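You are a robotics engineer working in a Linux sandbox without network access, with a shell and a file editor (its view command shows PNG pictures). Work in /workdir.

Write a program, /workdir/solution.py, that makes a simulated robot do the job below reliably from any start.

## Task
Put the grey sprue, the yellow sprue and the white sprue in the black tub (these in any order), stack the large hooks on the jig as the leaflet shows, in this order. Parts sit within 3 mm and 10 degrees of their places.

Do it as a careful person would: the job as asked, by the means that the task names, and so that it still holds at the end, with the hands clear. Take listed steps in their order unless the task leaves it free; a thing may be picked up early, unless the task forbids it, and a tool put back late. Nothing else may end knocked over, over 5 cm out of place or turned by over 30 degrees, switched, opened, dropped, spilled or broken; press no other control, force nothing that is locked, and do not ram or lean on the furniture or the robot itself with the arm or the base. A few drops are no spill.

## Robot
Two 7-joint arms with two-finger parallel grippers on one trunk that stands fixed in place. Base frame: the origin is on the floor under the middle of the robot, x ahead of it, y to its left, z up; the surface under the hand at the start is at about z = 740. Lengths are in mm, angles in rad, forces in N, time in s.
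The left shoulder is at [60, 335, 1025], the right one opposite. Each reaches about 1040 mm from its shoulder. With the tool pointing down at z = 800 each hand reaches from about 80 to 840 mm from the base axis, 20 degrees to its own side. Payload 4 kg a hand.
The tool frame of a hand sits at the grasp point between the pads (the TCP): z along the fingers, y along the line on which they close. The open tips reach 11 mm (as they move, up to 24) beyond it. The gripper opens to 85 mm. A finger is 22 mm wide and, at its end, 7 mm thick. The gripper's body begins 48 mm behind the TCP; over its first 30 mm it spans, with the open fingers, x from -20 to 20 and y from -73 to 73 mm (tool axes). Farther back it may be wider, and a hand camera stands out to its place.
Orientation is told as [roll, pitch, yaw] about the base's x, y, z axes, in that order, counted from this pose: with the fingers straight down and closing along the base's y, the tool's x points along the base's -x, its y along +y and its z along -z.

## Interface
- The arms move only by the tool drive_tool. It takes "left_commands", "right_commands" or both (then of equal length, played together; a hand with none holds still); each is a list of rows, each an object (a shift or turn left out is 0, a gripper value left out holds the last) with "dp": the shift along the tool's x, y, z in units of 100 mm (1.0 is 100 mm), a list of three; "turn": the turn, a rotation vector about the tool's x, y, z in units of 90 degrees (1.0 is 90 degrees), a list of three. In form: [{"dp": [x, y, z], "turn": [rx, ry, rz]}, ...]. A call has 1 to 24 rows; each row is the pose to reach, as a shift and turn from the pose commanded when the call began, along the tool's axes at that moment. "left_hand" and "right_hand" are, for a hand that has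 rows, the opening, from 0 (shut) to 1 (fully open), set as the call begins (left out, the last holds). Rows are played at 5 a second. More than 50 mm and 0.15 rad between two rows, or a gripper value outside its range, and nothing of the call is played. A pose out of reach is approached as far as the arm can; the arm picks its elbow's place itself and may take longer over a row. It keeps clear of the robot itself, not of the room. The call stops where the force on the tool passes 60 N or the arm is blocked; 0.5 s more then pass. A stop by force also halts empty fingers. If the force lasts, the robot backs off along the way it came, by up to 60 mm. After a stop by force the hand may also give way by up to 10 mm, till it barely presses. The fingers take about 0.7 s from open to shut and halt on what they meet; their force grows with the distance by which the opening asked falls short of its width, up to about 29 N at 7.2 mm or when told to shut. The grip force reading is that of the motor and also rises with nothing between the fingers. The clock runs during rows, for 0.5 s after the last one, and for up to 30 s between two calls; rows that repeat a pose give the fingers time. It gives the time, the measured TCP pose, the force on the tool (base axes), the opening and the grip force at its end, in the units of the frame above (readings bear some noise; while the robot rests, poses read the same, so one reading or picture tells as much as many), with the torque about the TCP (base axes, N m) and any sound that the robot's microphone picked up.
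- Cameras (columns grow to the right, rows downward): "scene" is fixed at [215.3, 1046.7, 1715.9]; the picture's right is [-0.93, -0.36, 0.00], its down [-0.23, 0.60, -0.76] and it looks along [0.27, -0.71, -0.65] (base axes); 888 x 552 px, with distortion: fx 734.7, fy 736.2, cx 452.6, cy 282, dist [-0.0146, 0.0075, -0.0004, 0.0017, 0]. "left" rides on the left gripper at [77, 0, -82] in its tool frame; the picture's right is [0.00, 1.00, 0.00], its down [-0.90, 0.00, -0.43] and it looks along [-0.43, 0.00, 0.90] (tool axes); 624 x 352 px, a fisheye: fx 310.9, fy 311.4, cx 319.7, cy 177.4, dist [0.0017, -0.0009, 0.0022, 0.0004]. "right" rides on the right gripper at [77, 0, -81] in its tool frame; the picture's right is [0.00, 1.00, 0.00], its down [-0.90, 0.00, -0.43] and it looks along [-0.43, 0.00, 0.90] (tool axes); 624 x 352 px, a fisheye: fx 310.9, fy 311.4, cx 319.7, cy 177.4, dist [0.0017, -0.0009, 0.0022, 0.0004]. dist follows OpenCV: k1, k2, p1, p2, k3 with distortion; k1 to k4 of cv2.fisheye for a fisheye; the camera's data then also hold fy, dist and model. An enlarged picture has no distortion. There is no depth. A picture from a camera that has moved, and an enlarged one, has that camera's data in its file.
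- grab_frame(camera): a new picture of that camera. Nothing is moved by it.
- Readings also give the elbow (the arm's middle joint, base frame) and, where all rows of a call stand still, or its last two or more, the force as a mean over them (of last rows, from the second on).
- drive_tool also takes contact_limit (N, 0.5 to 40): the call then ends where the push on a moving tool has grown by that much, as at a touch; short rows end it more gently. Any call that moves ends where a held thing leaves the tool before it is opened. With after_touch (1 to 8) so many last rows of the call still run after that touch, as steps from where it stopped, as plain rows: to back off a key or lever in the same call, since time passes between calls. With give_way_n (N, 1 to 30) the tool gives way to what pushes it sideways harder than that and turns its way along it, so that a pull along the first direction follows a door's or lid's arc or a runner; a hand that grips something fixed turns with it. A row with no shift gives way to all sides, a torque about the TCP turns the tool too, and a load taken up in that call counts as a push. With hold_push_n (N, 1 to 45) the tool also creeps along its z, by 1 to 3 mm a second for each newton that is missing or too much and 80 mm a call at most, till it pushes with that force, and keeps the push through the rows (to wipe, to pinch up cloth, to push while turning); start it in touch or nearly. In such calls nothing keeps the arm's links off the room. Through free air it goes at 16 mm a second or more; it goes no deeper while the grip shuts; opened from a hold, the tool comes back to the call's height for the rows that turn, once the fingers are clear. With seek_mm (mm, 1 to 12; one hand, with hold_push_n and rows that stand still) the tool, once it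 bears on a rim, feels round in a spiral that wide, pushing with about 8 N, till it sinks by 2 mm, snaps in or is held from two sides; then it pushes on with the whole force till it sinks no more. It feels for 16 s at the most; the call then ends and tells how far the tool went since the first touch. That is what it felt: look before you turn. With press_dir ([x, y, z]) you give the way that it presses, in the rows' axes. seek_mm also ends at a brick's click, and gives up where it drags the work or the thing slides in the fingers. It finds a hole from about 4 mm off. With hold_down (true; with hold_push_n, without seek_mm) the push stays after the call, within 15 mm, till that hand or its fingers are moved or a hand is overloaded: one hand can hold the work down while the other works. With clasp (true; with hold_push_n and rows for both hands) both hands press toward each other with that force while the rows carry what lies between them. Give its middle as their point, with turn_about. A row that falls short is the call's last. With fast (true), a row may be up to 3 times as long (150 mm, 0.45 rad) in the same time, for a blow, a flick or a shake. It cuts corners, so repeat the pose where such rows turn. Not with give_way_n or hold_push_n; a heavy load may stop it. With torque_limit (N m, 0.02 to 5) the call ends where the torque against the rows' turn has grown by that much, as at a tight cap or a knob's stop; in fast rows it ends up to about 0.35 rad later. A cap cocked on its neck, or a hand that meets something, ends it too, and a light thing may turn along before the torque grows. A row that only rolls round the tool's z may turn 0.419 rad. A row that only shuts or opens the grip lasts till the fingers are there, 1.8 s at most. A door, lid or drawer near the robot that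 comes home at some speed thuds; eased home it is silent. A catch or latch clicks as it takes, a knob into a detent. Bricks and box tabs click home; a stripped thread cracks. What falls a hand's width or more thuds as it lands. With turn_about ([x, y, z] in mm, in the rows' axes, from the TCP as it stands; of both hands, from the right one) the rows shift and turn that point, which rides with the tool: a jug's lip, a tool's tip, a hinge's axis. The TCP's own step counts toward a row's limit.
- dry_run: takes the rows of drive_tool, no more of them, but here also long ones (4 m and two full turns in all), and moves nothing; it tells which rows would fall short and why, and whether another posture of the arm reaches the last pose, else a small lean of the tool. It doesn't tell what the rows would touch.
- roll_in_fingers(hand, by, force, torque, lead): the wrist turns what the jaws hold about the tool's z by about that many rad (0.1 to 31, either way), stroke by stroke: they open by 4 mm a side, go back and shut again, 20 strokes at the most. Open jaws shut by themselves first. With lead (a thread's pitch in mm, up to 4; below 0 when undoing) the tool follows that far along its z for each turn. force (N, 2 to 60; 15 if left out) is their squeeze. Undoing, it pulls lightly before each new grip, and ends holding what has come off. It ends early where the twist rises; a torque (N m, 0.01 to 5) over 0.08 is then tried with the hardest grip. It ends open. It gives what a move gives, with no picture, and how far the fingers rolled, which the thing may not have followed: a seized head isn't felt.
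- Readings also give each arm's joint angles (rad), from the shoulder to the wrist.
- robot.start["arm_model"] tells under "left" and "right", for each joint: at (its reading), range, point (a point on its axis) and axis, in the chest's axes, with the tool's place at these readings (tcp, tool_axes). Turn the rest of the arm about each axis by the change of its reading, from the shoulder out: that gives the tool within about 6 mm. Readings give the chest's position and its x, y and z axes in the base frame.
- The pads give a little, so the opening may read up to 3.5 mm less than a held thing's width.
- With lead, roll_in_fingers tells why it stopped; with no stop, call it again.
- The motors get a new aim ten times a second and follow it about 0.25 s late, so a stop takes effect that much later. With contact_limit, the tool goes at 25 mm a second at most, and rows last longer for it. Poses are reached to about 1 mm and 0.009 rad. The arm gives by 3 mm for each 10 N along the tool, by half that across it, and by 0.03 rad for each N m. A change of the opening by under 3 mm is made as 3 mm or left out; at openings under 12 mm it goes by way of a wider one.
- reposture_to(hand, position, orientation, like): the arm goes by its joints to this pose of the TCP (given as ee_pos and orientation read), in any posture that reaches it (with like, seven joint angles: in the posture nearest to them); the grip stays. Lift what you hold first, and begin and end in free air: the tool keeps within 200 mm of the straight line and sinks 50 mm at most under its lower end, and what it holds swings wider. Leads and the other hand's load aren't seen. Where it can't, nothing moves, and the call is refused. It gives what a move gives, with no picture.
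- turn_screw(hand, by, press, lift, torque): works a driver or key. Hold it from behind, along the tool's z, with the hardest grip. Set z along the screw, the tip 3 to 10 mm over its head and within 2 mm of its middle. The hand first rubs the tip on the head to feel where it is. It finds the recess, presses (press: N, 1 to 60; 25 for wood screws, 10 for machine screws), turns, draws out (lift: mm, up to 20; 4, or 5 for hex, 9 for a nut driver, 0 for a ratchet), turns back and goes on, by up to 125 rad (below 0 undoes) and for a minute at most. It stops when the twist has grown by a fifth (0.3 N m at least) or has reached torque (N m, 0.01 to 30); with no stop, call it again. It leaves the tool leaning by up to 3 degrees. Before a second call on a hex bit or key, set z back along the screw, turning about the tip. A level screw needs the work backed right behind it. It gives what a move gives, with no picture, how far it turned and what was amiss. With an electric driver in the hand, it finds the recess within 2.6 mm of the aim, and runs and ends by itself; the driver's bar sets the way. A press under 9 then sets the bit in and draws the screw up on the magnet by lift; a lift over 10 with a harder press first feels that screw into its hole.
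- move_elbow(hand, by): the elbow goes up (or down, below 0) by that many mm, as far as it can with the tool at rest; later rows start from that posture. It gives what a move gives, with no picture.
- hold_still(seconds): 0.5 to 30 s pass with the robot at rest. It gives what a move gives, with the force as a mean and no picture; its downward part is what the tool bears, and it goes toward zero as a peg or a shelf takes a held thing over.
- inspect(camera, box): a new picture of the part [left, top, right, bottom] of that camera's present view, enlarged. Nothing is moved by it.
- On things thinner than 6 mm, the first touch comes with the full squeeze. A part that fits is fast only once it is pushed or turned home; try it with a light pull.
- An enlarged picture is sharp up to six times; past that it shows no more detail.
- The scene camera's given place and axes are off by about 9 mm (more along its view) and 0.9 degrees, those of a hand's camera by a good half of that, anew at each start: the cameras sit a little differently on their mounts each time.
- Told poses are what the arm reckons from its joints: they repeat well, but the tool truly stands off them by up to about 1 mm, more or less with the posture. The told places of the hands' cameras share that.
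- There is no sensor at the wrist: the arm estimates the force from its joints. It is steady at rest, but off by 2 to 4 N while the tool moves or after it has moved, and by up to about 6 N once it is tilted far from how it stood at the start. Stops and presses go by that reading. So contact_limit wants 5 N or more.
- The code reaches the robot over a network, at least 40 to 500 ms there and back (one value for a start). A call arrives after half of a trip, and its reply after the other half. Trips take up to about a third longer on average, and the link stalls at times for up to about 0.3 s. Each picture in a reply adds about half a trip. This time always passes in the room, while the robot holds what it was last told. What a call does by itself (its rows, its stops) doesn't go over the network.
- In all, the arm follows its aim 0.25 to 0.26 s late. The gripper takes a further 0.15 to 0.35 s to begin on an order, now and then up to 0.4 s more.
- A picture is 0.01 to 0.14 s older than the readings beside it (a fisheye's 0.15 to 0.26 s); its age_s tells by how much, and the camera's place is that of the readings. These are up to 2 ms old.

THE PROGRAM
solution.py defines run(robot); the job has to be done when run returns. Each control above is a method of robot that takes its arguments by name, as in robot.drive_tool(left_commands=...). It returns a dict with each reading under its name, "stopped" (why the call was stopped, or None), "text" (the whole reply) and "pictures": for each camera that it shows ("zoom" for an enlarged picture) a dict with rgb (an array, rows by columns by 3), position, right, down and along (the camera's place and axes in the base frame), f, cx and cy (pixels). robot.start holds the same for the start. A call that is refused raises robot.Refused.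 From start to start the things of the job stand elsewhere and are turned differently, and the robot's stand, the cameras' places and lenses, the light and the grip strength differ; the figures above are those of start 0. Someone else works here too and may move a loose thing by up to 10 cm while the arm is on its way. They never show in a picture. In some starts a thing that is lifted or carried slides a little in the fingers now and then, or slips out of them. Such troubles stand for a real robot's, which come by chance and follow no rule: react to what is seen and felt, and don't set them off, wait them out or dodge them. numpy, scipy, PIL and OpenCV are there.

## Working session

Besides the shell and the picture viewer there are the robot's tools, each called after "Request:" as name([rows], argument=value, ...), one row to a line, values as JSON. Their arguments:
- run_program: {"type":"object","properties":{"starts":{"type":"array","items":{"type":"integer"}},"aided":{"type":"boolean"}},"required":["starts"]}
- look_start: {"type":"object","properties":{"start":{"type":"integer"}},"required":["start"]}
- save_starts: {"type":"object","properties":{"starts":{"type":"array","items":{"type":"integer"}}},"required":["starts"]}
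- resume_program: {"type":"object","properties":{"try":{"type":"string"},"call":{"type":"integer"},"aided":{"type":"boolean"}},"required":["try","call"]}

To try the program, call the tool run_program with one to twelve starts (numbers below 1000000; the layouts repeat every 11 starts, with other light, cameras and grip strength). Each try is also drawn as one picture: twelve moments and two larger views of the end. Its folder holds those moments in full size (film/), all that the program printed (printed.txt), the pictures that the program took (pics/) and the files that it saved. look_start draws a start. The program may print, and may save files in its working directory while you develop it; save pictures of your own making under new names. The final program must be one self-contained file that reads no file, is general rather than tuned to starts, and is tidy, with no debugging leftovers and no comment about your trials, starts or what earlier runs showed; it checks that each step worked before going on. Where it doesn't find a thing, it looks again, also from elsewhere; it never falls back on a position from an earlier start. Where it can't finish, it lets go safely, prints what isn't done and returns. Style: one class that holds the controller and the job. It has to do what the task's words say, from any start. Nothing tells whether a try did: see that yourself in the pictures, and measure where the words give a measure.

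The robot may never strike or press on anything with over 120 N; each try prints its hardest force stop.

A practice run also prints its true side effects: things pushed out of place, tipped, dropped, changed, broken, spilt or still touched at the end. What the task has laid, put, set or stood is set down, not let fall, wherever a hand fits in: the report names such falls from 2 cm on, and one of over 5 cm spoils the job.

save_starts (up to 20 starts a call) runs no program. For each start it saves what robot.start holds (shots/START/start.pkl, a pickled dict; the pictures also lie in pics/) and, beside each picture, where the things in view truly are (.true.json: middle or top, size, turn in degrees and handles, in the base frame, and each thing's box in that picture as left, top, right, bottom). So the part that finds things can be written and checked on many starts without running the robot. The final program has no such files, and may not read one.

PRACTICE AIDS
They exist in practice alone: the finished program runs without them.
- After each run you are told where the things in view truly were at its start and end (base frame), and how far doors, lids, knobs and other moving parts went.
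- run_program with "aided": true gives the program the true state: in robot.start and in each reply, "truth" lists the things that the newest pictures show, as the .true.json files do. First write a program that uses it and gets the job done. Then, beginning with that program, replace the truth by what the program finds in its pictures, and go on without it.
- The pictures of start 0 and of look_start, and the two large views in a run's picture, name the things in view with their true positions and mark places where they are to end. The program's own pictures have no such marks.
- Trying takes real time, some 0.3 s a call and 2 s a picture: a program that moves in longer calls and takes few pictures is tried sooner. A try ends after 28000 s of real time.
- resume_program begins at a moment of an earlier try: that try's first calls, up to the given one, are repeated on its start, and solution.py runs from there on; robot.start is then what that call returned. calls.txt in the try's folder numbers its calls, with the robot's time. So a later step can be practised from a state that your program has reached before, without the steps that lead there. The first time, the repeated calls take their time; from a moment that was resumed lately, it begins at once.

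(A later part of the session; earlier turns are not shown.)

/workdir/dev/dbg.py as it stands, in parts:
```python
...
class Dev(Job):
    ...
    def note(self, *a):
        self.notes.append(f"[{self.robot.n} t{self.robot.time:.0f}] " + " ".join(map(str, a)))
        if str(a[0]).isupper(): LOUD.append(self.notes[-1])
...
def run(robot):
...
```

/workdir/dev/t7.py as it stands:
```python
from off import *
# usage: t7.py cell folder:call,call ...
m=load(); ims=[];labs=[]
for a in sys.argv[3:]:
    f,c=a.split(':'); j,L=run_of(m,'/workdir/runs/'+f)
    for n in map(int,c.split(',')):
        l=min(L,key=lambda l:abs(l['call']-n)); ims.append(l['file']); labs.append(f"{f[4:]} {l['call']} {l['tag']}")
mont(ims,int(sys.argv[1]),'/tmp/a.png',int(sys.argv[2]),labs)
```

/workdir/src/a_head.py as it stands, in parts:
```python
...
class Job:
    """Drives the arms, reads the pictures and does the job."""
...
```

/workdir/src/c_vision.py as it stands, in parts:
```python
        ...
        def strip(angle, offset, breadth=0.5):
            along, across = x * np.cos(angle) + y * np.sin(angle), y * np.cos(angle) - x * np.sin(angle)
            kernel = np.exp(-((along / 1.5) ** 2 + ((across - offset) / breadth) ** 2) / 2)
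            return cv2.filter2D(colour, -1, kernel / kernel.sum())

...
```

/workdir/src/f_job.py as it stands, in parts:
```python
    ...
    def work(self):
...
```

Request:
run_program(starts=[61,63,64,65], aided=true)

```text
start 61: the program ran to its end; ended at 957 s after 393 calls; force stops 0; side effects: none; picture: runs/029_start61/film.png
truly, at the start (base frame, mm): grey sprue middle [596.0, 79.0, 751.0], turned -148.0 degrees; black tub top [748.0, -209.0, 744.0], turned -91.0 degrees; yellow sprue middle [583.0, 142.0, 751.0], turned -126.0 degrees; white sprue middle [694.0, 90.0, 751.0], turned -4.0 degrees; counting jig middle [401.0, 188.0, 762.0], turned -92.0 degrees; large hook middle [581.0, 444.0, 753.0], turned -119.0 degrees; large hook middle [551.0, 363.0, 753.0], turned 179.0 degrees; large hook middle [526.0, 295.0, 753.0], turned 88.0 degrees; large hook middle [623.0, 262.0, 753.0], turned -105.0 degrees; large hook middle [631.0, 354.0, 753.0], turned 75.0 degrees; large hook middle [535.0, -9.0, 753.0], turned -20.0 degrees; large hook middle [524.0, -91.0, 753.0], turned -12.0 degrees; large hook middle [516.0, -175.0, 753.0], turned -29.0 degrees; large hook middle [607.0, -30.0, 753.0], turned 152.0 degrees; large hook middle [608.0, -100.0, 753.0], turned 1.0 degrees; cooling board middle [562.0, -103.0, 746.0], turned -97.0 degrees
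truly, at the end (base frame, mm): grey sprue middle [746.0, -165.0, 755.0], turned -148.0 degrees; black tub top [748.0, -209.0, 744.0], turned -91.0 degrees; yellow sprue middle [769.0, -207.0, 755.0], turned 145.0 degrees; white sprue middle [747.0, -259.0, 755.0], turned -4.0 degrees; counting jig middle [401.0, 188.0, 762.0], turned -92.0 degrees; large hook middle [399.0, 140.0, 764.0], turned -89.0 degrees; large hook middle [402.0, 231.0, 767.0], turned -92.0 degrees; large hook middle [403.0, 231.0, 758.0], turned -91.0 degrees; large hook middle [403.0, 233.0, 755.0], turned -90.0 degrees; large hook middle [399.0, 139.0, 755.0], turned -91.0 degrees; large hook middle [398.0, 140.0, 758.0], turned -92.0 degrees; large hook middle [403.0, 232.0, 761.0], turned -92.0 degrees; large hook middle [399.0, 140.0, 767.0], turned -93.0 degrees; large hook middle [399.0, 140.0, 761.0], turned -93.0 degrees; large hook middle [402.0, 230.0, 764.0], turned -93.0 degrees; cooling board middle [596.0, 360.0, 746.0], turned -105.0 degrees
cpu 91 calls 393 time 956.4
1 REPOSTURE left 1.555, -0.714, 1.564, 1.669, 0.719, 1.503, 1.517; 2 REPOSTURED left -0.661, 0.258, 0.005, 1.644, 0.0, 1.236, 2.238; 140 DROP hook 26 26; 151 COUNT 1 0 0.9; 160 DROP hook 3 7; 181 DROP hook 21 25; 205 DROP hook 2 3; 216 COUNT 0 1 1.9; 243 DROP hook 9 11; 266 SLID 0.7 0.92  2.4  0.4 -4.9 12.9 -2.4  4.6 52.0; 285 DROP hook 6 9; 342 DROP hook 4 5; 353 COUNT 1 3 3.9; 393 END 3 5, 5

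start 63: the program ran to its end; ended at 2192 s after 756 calls; force stops 0; side effects: none; picture: runs/029_start63/film.png
truly, at the start (base frame, mm): grey sprue middle [769.0, 384.0, 751.0], turned -125.0 degrees; black tub top [781.0, -158.0, 744.0], turned -102.0 degrees; yellow sprue middle [789.0, 288.0, 751.0], turned 101.0 degrees; white sprue middle [464.0, 439.0, 751.0], turned 119.0 degrees; counting jig middle [759.0, 113.0, 762.0], turned 94.0 degrees; large hook middle [588.0, 467.0, 753.0], turned -104.0 degrees; large hook middle [580.0, 381.0, 753.0], turned -166.0 degrees; large hook middle [574.0, 308.0, 753.0], turned 103.0 degrees; large hook middle [676.0, 303.0, 753.0], turned -90.0 degrees; large hook middle [660.0, 394.0, 753.0], turned 91.0 degrees; large hook middle [571.0, -25.0, 753.0], turned -13.0 degrees; large hook middle [569.0, -108.0, 753.0], turned -6.0 degrees; large hook middle [571.0, -192.0, 753.0], turned -22.0 degrees; large hook middle [644.0, -38.0, 753.0], turned 158.0 degrees; large hook middle [654.0, -107.0, 753.0], turned 8.0 degrees; cooling board middle [608.0, -115.0, 746.0], turned -90.0 degrees
truly, at the end (base frame, mm): grey sprue middle [760.0, -152.0, 755.0], turned -125.0 degrees; black tub top [781.0, -158.0, 744.0], turned -102.0 degrees; yellow sprue middle [792.0, -115.0, 755.0], turned 141.0 degrees; white sprue middle [800.0, -164.0, 755.0], turned -10.0 degrees; counting jig middle [759.0, 113.0, 762.0], turned 94.0 degrees; large hook middle [760.0, 72.0, 758.0], turned 94.0 degrees; large hook middle [761.0, 72.0, 764.0], turned 92.0 degrees; large hook middle [756.0, 160.0, 764.0], turned 93.0 degrees; large hook middle [757.0, 159.0, 755.0], turned 95.0 degrees; large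 hook middle [761.0, 70.0, 755.0], turned 94.0 degrees; large hook middle [757.0, 161.0, 758.0], turned 93.0 degrees; large hook middle [761.0, 73.0, 761.0], turned 94.0 degrees; large hook middle [757.0, 160.0, 761.0], turned 93.0 degrees; large hook middle [761.0, 71.0, 767.0], turned 93.0 degrees; large hook middle [756.0, 161.0, 767.0], turned 95.0 degrees; cooling board middle [625.0, 390.0, 746.0], turned -90.0 degrees
cpu 562 calls 756 time 2191.9
103 slip; 138 DROP hook 7 9; 200 DROP hook 5 8; 256 DROP hook 11 14; 280 DROP hook 6 8; 306 COUNT 0 2 None; 322 COUNT 0 2 None; 337 DROP hook 5 12; 364 COUNT 0 2 None; 380 COUNT 0 2 None; 396 COUNT 0 2 None; 410 DROP hook 9 9; 421 COUNT 0 2 None; 435 DROP hook 2 3; 446 COUNT 0 2 None; 459 DROP hook 13 16; 470 COUNT 0 2 None; 481 LEAVE hook 563. -21. 754. 0.0; 497 NOT THREADED True; 499 DROP hook 0 1; 510 COUNT 0 2 3.0; 526 COUNT 0 3 None; 537 LEAVE hook 569. -21. 754. 0.0; 576 NOT THREADED True; 581 NOT THREADED True; 586 COUNT 0 3 None; 602 COUNT 0 4 None; 606 NUDGE hook 757.  53. 762. 13.0 (array(-13.,   8.), 94); 622 COUNT 0 3 None; 628 NUDGE hook 756.  53. 762. 13.0 (array(-8., 13.), 98); 644 COUNT 0 3 None; 656 PICK FAILED; 666 COUNT 0 3 None; 677 LEAVE hook 568. -32. 754. 0.0; 691 SLID 0.67 0.93 -1.4 -0.9 -4.7 -2.5 -4.  -0.7 53.1; 700 COUNT 0 4 5.0; 727 PICK FAILED; 756 END 3 5, 5

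start 64: the program ran to its end; ended at 1481 s after 574 calls; force stops 0; side effects: none; picture: runs/029_start64/film.png
truly, at the start (base frame, mm): grey sprue middle [756.0, 42.0, 751.0], turned -92.0 degrees; black tub top [794.0, -125.0, 744.0], turned -81.0 degrees; yellow sprue middle [505.0, 257.0, 751.0], turned -178.0 degrees; white sprue middle [500.0, 556.0, 751.0], turned 153.0 degrees; counting jig middle [549.0, 90.0, 762.0], turned 129.0 degrees; large hook middle [642.0, 484.0, 753.0], turned -100.0 degrees; large hook middle [640.0, 398.0, 753.0], turned -162.0 degrees; large hook middle [638.0, 325.0, 753.0], turned 107.0 degrees; large hook middle [741.0, 326.0, 753.0], turned -86.0 degrees; large hook middle [719.0, 415.0, 753.0], turned 94.0 degrees; large hook middle [552.0, -82.0, 753.0], turned -12.0 degrees; large hook middle [553.0, -164.0, 753.0], turned -4.0 degrees; large hook middle [556.0, -249.0, 753.0], turned -21.0 degrees; large hook middle [626.0, -93.0, 753.0], turned 160.0 degrees; large hook middle [637.0, -162.0, 753.0], turned 9.0 degrees; cooling board middle [591.0, -171.0, 746.0], turned -89.0 degrees
truly, at the end (base frame, mm): grey sprue middle [785.0, -84.0, 755.0], turned -91.0 degrees; black tub top [794.0, -125.0, 744.0], turned -81.0 degrees; yellow sprue middle [775.0, -123.0, 755.0], turned -178.0 degrees; white sprue middle [816.0, -119.0, 757.0], turned 176.0 degrees; counting jig middle [548.0, 93.0, 762.0], turned 128.0 degrees; large hook middle [517.0, 131.0, 767.0], turned 129.0 degrees; large hook middle [575.0, 60.0, 761.0], turned 130.0 degrees; large hook middle [519.0, 130.0, 761.0], turned 129.0 degrees; large hook middle [573.0, 59.0, 764.0], turned 129.0 degrees; large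 hook middle [574.0, 60.0, 755.0], turned 128.0 degrees; large hook middle [573.0, 59.0, 767.0], turned 128.0 degrees; large hook middle [518.0, 130.0, 764.0], turned 129.0 degrees; large hook middle [517.0, 130.0, 758.0], turned 129.0 degrees; large hook middle [575.0, 60.0, 758.0], turned 129.0 degrees; large hook middle [518.0, 130.0, 755.0], turned 129.0 degrees; drive gear middle [650.0, -770.0, 745.0], turned -60.0 degrees
cpu 399 calls 574 time 1480.7
117 DROP hook 15 20; 137 DROP hook 5 7; 190 DROP hook 15 18; 215 DROP hook 1 4; 236 DROP hook 16 30; 258 DROP hook 9 18; 354 SLID 0.76 0.95 -3.1 -1.2  0.5 -0.2 -1.3  0.5 38.4; 373 DROP hook 4 5; 384 COUNT 0 3 None; 398 DROP hook 5 6; 409 COUNT 0 3 None; 422 PICK FAILED; 432 COUNT 0 3 None; 436 NUDGE hook 576.  40. 763. 70.0 (array(  0., -15.), 87); 467 DROP hook 1 2; 478 COUNT 0 3 3.9; 504 slip; 540 LEAVE hook 460.   0. 771. 74.0; 574 END 3 5, 5

start 65: the program ran to its end; ended at 771 s after 335 calls; force stops 0; side effects: none; picture: runs/029_start65/film.png
truly, at the start (base frame, mm): grey sprue middle [429.0, -188.0, 751.0], turned 92.0 degrees; black tub top [885.0, -262.0, 744.0], turned -62.0 degrees; yellow sprue middle [419.0, -92.0, 751.0], turned -39.0 degrees; white sprue middle [544.0, 63.0, 751.0], turned 61.0 degrees; counting jig middle [691.0, -21.0, 762.0], turned -121.0 degrees; large hook middle [485.0, 310.0, 753.0], turned -95.0 degrees; large hook middle [491.0, 225.0, 753.0], turned -156.0 degrees; large hook middle [496.0, 152.0, 753.0], turned 113.0 degrees; large hook middle [598.0, 163.0, 753.0], turned -81.0 degrees; large hook middle [568.0, 250.0, 753.0], turned 100.0 degrees; large hook middle [583.0, -205.0, 753.0], turned -13.0 degrees; large hook middle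 [582.0, -287.0, 753.0], turned -5.0 degrees; large hook middle [584.0, -372.0, 753.0], turned -22.0 degrees; large hook middle [657.0, -217.0, 753.0], turned 159.0 degrees; large hook middle [666.0, -287.0, 753.0], turned 8.0 degrees; cooling board middle [620.0, -295.0, 746.0], turned -90.0 degrees
truly, at the end (base frame, mm): grey sprue middle [865.0, -224.0, 755.0], turned 179.0 degrees; yellow sprue middle [906.0, -303.0, 755.0], turned 21.0 degrees; white sprue middle [906.0, -252.0, 755.0], turned 118.0 degrees; counting jig middle [691.0, -21.0, 762.0], turned -121.0 degrees; large hook middle [714.0, 16.0, 761.0], turned -122.0 degrees; large hook middle [666.0, -62.0, 761.0], turned -122.0 degrees; large hook middle [713.0, 17.0, 755.0], turned -122.0 degrees; large hook middle [714.0, 15.0, 758.0], turned -122.0 degrees; large hook middle [667.0, -61.0, 764.0], turned -122.0 degrees; large hook middle [667.0, -61.0, 767.0], turned -122.0 degrees; large hook middle [666.0, -62.0, 755.0], turned -122.0 degrees; large hook middle [714.0, 15.0, 764.0], turned -122.0 degrees; large hook middle [713.0, 14.0, 767.0], turned -122.0 degrees; large hook middle [666.0, -62.0, 758.0], turned -122.0 degrees
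cpu 84 calls 335 time 770.6
132 DROP hook 8 15; 186 DROP hook 6 11; 303 DROP hook 3 4; 314 COUNT 0 4 5.0; 335 END 3 5, 5
```

```bash
cd /workdir/dev; awk -F'[][ ]' '$2>=278 && $2<=530' ../runs/029_start63/notes.txt | grep -v "stock\|entry\|short\|plate\|held\|stack 1" | cut -c1-130 | head -90; python3 t7.py 4 330 029_start63:304,306,310,320,322,380,470,510
```

```text
[280 t711] DROP hook 6 8
[282 t715] SEARCH hook [774.  71.]
[291 t737] stack 0 0.5 1.89
[295 t746] fallen 60 (array([761.4,  71.1, 763.3]), 12.0, 0.46, 0.75)
[297 t754] hook [762.   70.5 765.3] moved [ 0.6 -0.6  2. ] tilt 10.1 0.29 0.44
[297 t754] SEARCH hook [770.  73.]
[306 t776] stack 0 0.49 1.93
[306 t776] COUNT 0 2 None
[310 t785] fallen 60 (array([761.6,  71.3, 764.2]), 13.0, 0.46, 0.74)
[313 t800] hook [761.8  70.2 765.6] moved [ 0.2 -1.   1.4] tilt 13.1 0.3 0.5
[313 t800] SEARCH hook [768.  73.]
[322 t824] stack 0 0.37 2.28
[322 t824] COUNT 0 2 None
[326 t833] fallen 60 (array([768.2,  63.6, 772.8]), 122.0, 0.31, 0.59)
[326 t833] fallen 60 (array([700.2, 120.6, 776.7]), 129.0, 0.28, 0.31)
[329 t855] hook [ 653.6 -107.7  753.4] moved [-0.9 -0.3  0.9] tilt 0.6 0.97 0.97
[329 t855] plan left True 28.1 -30 False 5.7
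[337 t872] DROP hook 5 12
[339 t876] SEARCH hook [714.  12.]
[348 t899] stack 0 0.52 1.92
[352 t908] fallen 60 (array([761.7,  71.3, 763.3]), 12.0, 0.48, 0.75)
[355 t926] hook [758.7  70.5 761.9] moved [-3.  -0.8 -1.4] tilt 7.1 0.16 0.32
[355 t926] SEARCH hook [770.  74.]
[364 t950] stack 0 0.37 2.29
[364 t950] COUNT 0 2 None
[368 t959] fallen 60 (array([703. , 131.5, 755.1]), 152.0, 0.48, 0.53)
[368 t959] fallen 60 (array([761.5,  69.7, 760.7]), 12.0, 0.51, 0.78)
[371 t982] hook [761.2  70.3 757.8] moved [-0.3  0.6 -2.9] tilt 9.5 0.32 0.68
[371 t982] SEARCH hook [759.  62.]
[380 t1005] stack 0 0.48 1.91
[380 t1005] COUNT 0 2 None
[384 t1014] fallen 60 (array([761.5,  70.9, 763. ]), 12.0, 0.45, 0.73)
[387 t1040] hook [761.9  70.3 764.9] moved [ 0.5 -0.6  1.9] tilt 11.7 0.28 0.46
[387 t1040] SEARCH hook [769.  74.]
[396 t1062] stack 0 0.36 2.24
[396 t1062] COUNT 0 2 None
[400 t1070] fallen 60 (array([769.4,  61.6, 766.3]), 61.0, 0.24, 0.48)
[400 t1070] fallen 60 (array([712.9, -47.3, 775.9]), 25.0, 0.21, 0.73)
[403 t1111] hook [644.5 -38.4 753.2] moved [-0.6  0.4  0.3] tilt 0.2 0.97 0.97
[403 t1111] plan left True 38.7 -12 False 6.2
[410 t1154] DROP hook 9 9
[412 t1159] SEARCH hook [780.  74.]
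[421 t1181] stack 0 0.49 1.87
[421 t1181] COUNT 0 2 None
[425 t1190] fallen 60 (array([778.7,  30.5, 756.5]), 1.0, 0.79, 0.98)
[425 t1190] fallen 60 (array([717.2, 124.3, 796.8]), 86.0, 0.39, 0.5)
[425 t1190] fallen 60 (array([757.3, 155.7, 749.7]), 163.0, 0.25, 0.53)
[427 t1210] hook [778.3  29.8 755.8] moved [-0.4 -0.7 -0.7] tilt 1.0 0.91 0.91
[427 t1210] plan left True 38.7 -30 True 20.8
[429] STOPPED stopped in row 3 (left hand): the force on the tool changed by as much as was asked; the commanded pose now lies on 
[435 t1228] DROP hook 2 3
[437 t1232] SEARCH hook [775.  72.]
[446 t1255] stack 0 0.48 1.85
[446 t1255] COUNT 0 2 None
[450 t1263] fallen 60 (array([708.4, 126.9, 771.6]), 83.0, 0.36, 0.45)
[450 t1263] fallen 60 (array([761.5,  65.6, 769.3]), 39.0, 0.33, 0.56)
[452 t1297] hook [ 570.8 -192.6  753.6] moved [-0.7  1.4  0.6] tilt 0.4 0.97 0.97
[452 t1297] plan left True 38.7 -24 False 6.4
[459 t1337] DROP hook 13 16
[461 t1341] SEARCH hook [773.  71.]
[470 t1363] stack 0 0.47 1.87
[470 t1363] COUNT 0 2 None
[474 t1372] fallen 60 (array([744.8,  31. , 756.9]), 1.0, 0.81, 0.97)
[474 t1372] fallen 60 (array([717.4, 124. , 797.4]), 86.0, 0.4, 0.49)
[474 t1372] fallen 60 (array([761.4,  67.3, 765. ]), 29.0, 0.36, 0.59)
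[477 t1400] hook [744.8  29.9 756.3] moved [-0.1 -1.  -0.6] tilt 0.9 0.92 0.92
[477 t1400] plan right False 53.3 -24 False 7.7
[481 t1410] LEAVE hook [563. -21. 754.] 0.0
[489 t1429] hook [562.8 -20.6 754. ] moved [-0.1  0.5  0.5] tilt 0.4 0.96 0.96
[489 t1429] plan left True 53.3 -30 False 2.0
[496] STOPPED stopped in row 3 (left hand): the force on the tool changed by as much as was asked; the commanded pose now lies on 
[497 t1445] NOT THREADED True
[499 t1450] DROP hook 0 1
[501 t1454] SEARCH hook [761.  70.]
[510 t1476] stack 0 0.61 2.99
[510 t1476] COUNT 0 2 3.0
[514 t1485] fallen 60 (array([743.5,  55.3, 764.4]), 14.0, 0.5, 0.73)
[514 t1485] fallen 60 (array([717.5, 124. , 796.5]), 87.0, 0.4, 0.49)
[514 t1485] fallen 60 (array([774.9,  56.2, 777.1]), 71.0, 0.3, 0.68)
[517 t1513] hook [742.1  53.3 765.2] moved [-1.4 -2.   0.7] tilt 21.3 0.42 0.55
[517 t1513] SEARCH hook [734.  39.]
[526 t1536] stack 0 0.38 3.12
[526 t1536] COUNT 0 3 None
[530 t1545] fallen 60 (array([741.6,  52.8, 769.9]), 29.0, 0.67, 0.85)
[530 t1545] fallen 60 (array([774.2,  66.2, 766.3]), 79.0, 0.27, 0.6)
[530 t1545] fallen 60 (array([775.2,  64.5, 752. ]), 140.0, 0.31, 0.59)
```

View /tmp/a.png

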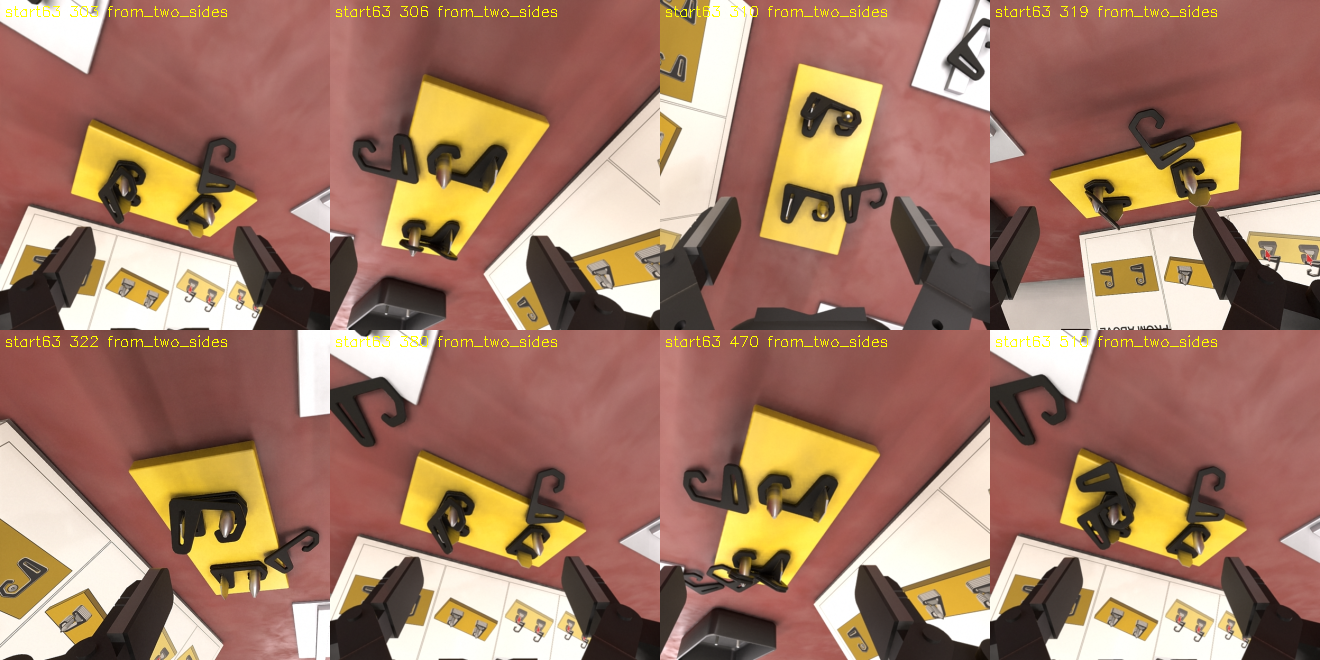

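```bash
cd /workdir; cp -r src /tmp/src_v5; cat > dev/final.py <<'E'
import glob,re,ast,sys,collections
src="".join(open(f).read() for f in sorted(glob.glob('/workdir/src/[a-z]_*.py')))
L=[l for l in src.split('\n') if 'self.note(' not in l]
src='\n'.join(L).rstrip('\n')+'\n\n\ndef run(robot):\n    Job(robot).work()\n'
tree=ast.parse(src); out=sys.argv[1]; open(out,'w').write(src)
for n,l in enumerate(src.split('\n'),1):
    if len(l)>120: print('long',n,len(l),l.strip()[:80])
loads=collections.Counter(n.id for n in ast.walk(tree) if isinstance(n,ast.Name) and isinstance(n.ctx,ast.Load))
attrs=collections.Counter(n.attr for n in ast.walk(tree) if isinstance(n,ast.Attribute) and isinstance(n.ctx,ast.Load))
defined=set(dir(__builtins__))
for n in tree.body:
    names=[n.name] if isinstance(n,(ast.FunctionDef,ast.ClassDef)) else [t.id for t in getattr(n,'targets',[])] if isinstance(n,ast.Assign) else [(a.asname or a.name) for a in n.names] if isinstance(n,(ast.Import,ast.ImportFrom)) else []
    defined|=set(names)
    for x in names:
        if not loads[x] and x!='run': print('unused global',x)
cls=[n for n in tree.body if isinstance(n,ast.ClassDef)][0]
methods={n.name for n in cls.body if isinstance(n,ast.FunctionDef)}
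stored={n.attr for n in ast.walk(cls) if isinstance(n,ast.Attribute) and isinstance(n.ctx,ast.Store)}
for x in methods|stored:
    if not attrs[x] and x!='__init__': print('unused member',x)
for n in ast.walk(cls):
    if isinstance(n,ast.Attribute) and isinstance(n.value,ast.Name) and n.value.id=='self' and n.attr not in methods|stored: print('unknown member',n.attr)
for f in [n for n in tree.body+cls.body if isinstance(n,ast.FunctionDef)]:
    st={n.id for n in ast.walk(f) if isinstance(n,ast.Name) and isinstance(n.ctx,ast.Store)}|{a.arg for a in ast.walk(f) if isinstance(a,ast.arg)}|{n.name for n in ast.walk(f) if isinstance(n,(ast.FunctionDef,ast.ExceptHandler)) and n is not f}
    ld={n.id for n in ast.walk(f) if isinstance(n,ast.Name) and isinstance(n.ctx,ast.Load)}
    if st-ld-{'_'}: print('unused local',f.name,st-ld-{'_'})
    if ld-st-defined: print('undefined',f.name,ld-st-defined)
for k in {k.arg for n in ast.walk(tree) if isinstance(n,ast.Call) and getattr(n.func,'id','')=='Record' for k in n.keywords}:
    if k and not attrs[k]: print('unused field',k)
print(len(src.split('\n')),'lines')
E
python3 dev/final.py /tmp/final.py; sed -n '/def find_fallen_hook/,/def stack_bodies/p' /tmp/final.py
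```

```text
long 798 123 slopes, offsets = (jacobian / scales[:, None])[found & used][:, [0, 1, 2, 5]], (
long 1366 122 grips = [grip_at(np.linalg.inv(part.frame) @ level(*behind, yaw + turn), 0.0, 0.
1675 lines
    def find_fallen_hook(self, views, area):
        """A hook that is not yet known and may lie anyhow: tilted, overturned or across another."""
        hiding = self.posts() + [self.body("tub", self.things["tub"][0].frame, 2)]
        views = [self.without(view, hiding + ([self.leaflet.corners] if self.leaflet else [])) for view in views]
        known = [self.body("hook", hook.frame, 2) for hook in self.things["hook"]] + self.stack_bodies()
        guesses = [(score, guess, view) for view in (self.without(view, known) for view in views)
                   for score, guess in self.match(view, "hook", RAIL.top + 8, HOOK_ANYHOW, area, 0.2)[:30]]
        options = []
        for _, guess, view in sorted(guesses, key=lambda entry: -entry[0])[:60]:
            frame = self.fit([view], "hook", guess, 4.0, lift=12.0, lean=0.3).frame
            witnesses = [v for v in views if self.shows_face(v, frame)]
            if witnesses:
                frame = self.fit(witnesses, "hook", frame, 6.0, lift=12.0, lean=0.2).frame
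                part = self.fit(witnesses, "hook", frame, 2.0, lift=3.0, lean=0.1)
                resting = TABLE - 3 < self.body("hook", part.frame)[:, 2].min() < SAFE - 15
                new = not self.seated(part) and not any(alike(part.frame, h.frame) for h in self.things["hook"])
                if resting and new and all(self.shows_face(v, part.frame) for v in witnesses):
                    options.append(part)
        best = max(options, key=lambda part: part.shown * part.match, default=None)
        return best if best and best.match > 0.68 and best.shown > 0.3 else None

    # ------------------------------------------------------------------ reading the jig

    def seat(self, station, layer, jig=None):
        """Where a hook belongs on the jig."""
        height = PLATE[2] / 2 + (layer + 0.5) * HOOK_THICKNESS
        return (self.things["jig"][0].frame if jig is None else jig) @ level(*STATIONS[station], height)

    def stack_bodies(self, slack=1.5):
```

```bash
cd /workdir && python3 dev/final.py /tmp/final_test.py; wc -l src/*.py; grep -n "slopes, offsets" -A3 -B3 src/c_vision.py; grep -n "grips = \[grip_at" -A3 -B3 src/e_plan.py; grep -n "HOOK_PINCHES" -B3 -A8 src/a_head.py; grep -n "def blade_contrast" -A32 src/*.py
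```

```text
long 798 123 slopes, offsets = (jacobian / scales[:, None])[found & used][:, [0, 1, 2, 5]], (
long 1366 122 grips = [grip_at(np.linalg.inv(part.frame) @ level(*behind, yaw + turn), 0.0, 0.
1675 lines
  358 src/a_head.py
  167 src/b_motion.py
  481 src/c_vision.py
  221 src/d_survey.py
  168 src/e_plan.py
  305 src/f_job.py
 1700 total
273-                    for view, plate in zip(views, plates)]
274-            jacobian, offsets, free, found, scales, _ = map(np.concatenate, zip(*rows))
275-            used = np.tile(outer, len(views))
276:            slopes, offsets = (jacobian / scales[:, None])[found & used][:, [0, 1, 2, 5]], (offsets / scales)[found & used]
277-            shift = np.zeros(4)
278-            for softness in (2.0, 1.0, 0.6, 0.4, 0.4):
279-                weights = 1 / (1 + ((offsets - slopes @ shift) / softness) ** 2)
148-            crowded = sum(40 - gap(points + way * 20, [obstacle], 40.0) for obstacle in obstacles)
149-            cost = 6 * blocked + crowded / 4 + 6 * way[:2] @ unit(middle[:2] - HANDY) + standoff
150-            behind = min(points, key=lambda point: point @ way + abs((point - middle) @ across)) - standoff * way
151:            grips = [grip_at(np.linalg.inv(part.frame) @ level(*behind, yaw + turn), 0.0, 0.0, lean, rise, cost, rise < 2)
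152-                     for turn in TURNS[::3] for lean in (0, -15, -30) for rise in (14.0, 8.0, 4.0, 1.5)]
153-            grips = [grip for grip in grips if gap(into_frame(part.frame @ grip.tool, points), SHUT_FINGERS) > 3]
154-            goal = shifted(part.frame, *way * (standoff + 18 - 4 * blocked))
58-HOOK_THICKNESS = 3.0
59-HOOK_MARKS = np.array([(-17.0, -25.0, 0.0), (17.0, -20.0, 0.0), (-4.0, 25.0, 0.0)])
60-HOOK_BALANCE = (-3.9, -5.0)
61:HOOK_PINCHES = (                # across the length, the foot's length, the head, the foot's breadth, the shank
62-    Record(at=(-2.45, 0.65), yaw=np.radians(5.5), width=53.3, rooms=(12, 6), cost=0.0),
63-    Record(at=(0.15, -15.0), yaw=np.radians(-92.35), width=38.7, rooms=(12, 6), cost=0.5),
64-    Record(at=(-4.0, 11.6), yaw=np.radians(-92.35), width=28.1, rooms=(10, 6), cost=1.5),
65-    Record(at=(-4.0, 24.0), yaw=np.radians(-92.35), width=27.8, rooms=(10, 6), cost=3.0),
66-    Record(at=(6.0, -16.5), yaw=np.radians(5.5), width=18.5, rooms=(7,), cost=3.0),
67-    Record(at=(-15.4, 7.5), yaw=np.radians(-91.4), width=5.7, rooms=(8,), cost=3.0))
68-PLATE = (180.0, 85.0, 14.0)
69-STATIONS = ((-42.7, 0.15), (47.3, 0.15))         # where the hooks' middles belong on the plate
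--
308-    face = pose(rotation=FINGERS_DOWN if overturned else np.eye(3))
309-    grips = [grip_at(level(*way.at, 0, way.yaw + flip) @ face, way.width, way.width + room, lean, rise,
310-                     way.cost + (room < 10), shallow=rise < 2)
311:             for way in HOOK_PINCHES for flip in (0, np.pi) for room in way.rooms
312-             for lean in (-54, -42, *range(-30, 37, 6)) for rise in (8.0, 5.5, 3.5, 1.5 if flat else 2.3)]
313-    return sorted((grip for grip in grips if grip.cost < 40), key=lambda grip: grip.cost)
314-
315-
316-def sprue_grips(frame):
317-    """Ways to hold a sprue with this pose: across its runner, or by its stalk with the rest clear of the fingers."""
318-    def grips(way, yaws):
319-        return [grip_at(np.linalg.inv(frame) @ level(*point, yaw), way.width, way.width + room, lean, rise,
src/c_vision.py:287:    def blade_contrast(self, view, jig):
src/c_vision.py-288-        """How clearly blades and pins show where they would stand on a jig with this pose."""
src/c_vision.py-289-        total = []
src/c_vision.py-290-        for station in STATIONS:
src/c_vision.py-291-            seat = jig @ level(*station, PLATE[2] / 2)
src/c_vision.py-292-            blade = [(x, y, z) for x, y, z in corners((-1, -1, 0), (1, 1, 18)) * (*BLADE.half, 1)]
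src/c_vision.py-293-            blade += [(-5, 0, BLADE.height), (5, 0, BLADE.height)]
src/c_vision.py-294-            ring = np.exp(2j * np.pi * np.arange(16) / 16) * PIN.half[0]
src/c_vision.py-295-            pin = [(c.real, c.imag, z) for c in ring for z in (0, 22)] + [(0, 0, PIN.height)]
src/c_vision.py-296-            for post, at in ((blade, BLADE.at), (pin, PIN.at)):
src/c_vision.py-297-                pixels = self.project(view, into_base(seat, np.add(post, (*at, 0))))
src/c_vision.py-298-                inside = np.zeros_like(view.free)
src/c_vision.py-299-                cv2.fillConvexPoly(inside, cv2.convexHull(np.int32(np.clip(pixels, -999, 9999).round())), 1)
src/c_vision.py-300-                rim = cv2.morphologyEx(inside, cv2.MORPH_GRADIENT, disc(1)) & view.free
src/c_vision.py-301-                total.append(rim)
src/c_vision.py-302-        light = view.channels["light"]
src/c_vision.py-303-        slope = np.hypot(cv2.Sobel(light, -1, 1, 0), cv2.Sobel(light, -1, 0, 1))
src/c_vision.py-304-        yellow = cv2.erode(np.uint8(view.channels["yellow"] > 0.15), disc(2))
src/c_vision.py-305-        rims = np.any(total, axis=0) & (yellow > 0)
src/c_vision.py-306-        return float(np.minimum(slope[rims], 0.3).mean()) if rims.sum() > 20 else 0.0
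src/c_vision.py-307-
src/c_vision.py-308-    def orient_jig(self, views, jig):
src/c_vision.py-309-        """The plate looks the same from both ends: turn its frame to match blades and pins."""
src/c_vision.py-310-        options = (jig, jig @ level(0, 0, 0, np.pi))
src/c_vision.py-311-        votes = np.array([[self.blade_contrast(view, option) for option in options] for view in views])
src/c_vision.py-312-        return options[int(np.argmax(votes[votes.min(1) > 0].sum(0)))]
src/c_vision.py-313-
src/c_vision.py-314-    def find_leaflet(self, views):
src/c_vision.py-315-        """The leaflet on its stand, as an obstacle that leans back from its straight foot."""
src/c_vision.py-316-        cell = 4.0
src/c_vision.py-317-        shape = tuple(np.ceil(np.ptp(WORK_AREA, axis=0) / cell).astype(int)[::-1])
src/c_vision.py-318-        votes = np.zeros(shape)
src/c_vision.py-319-        for view in views:
```

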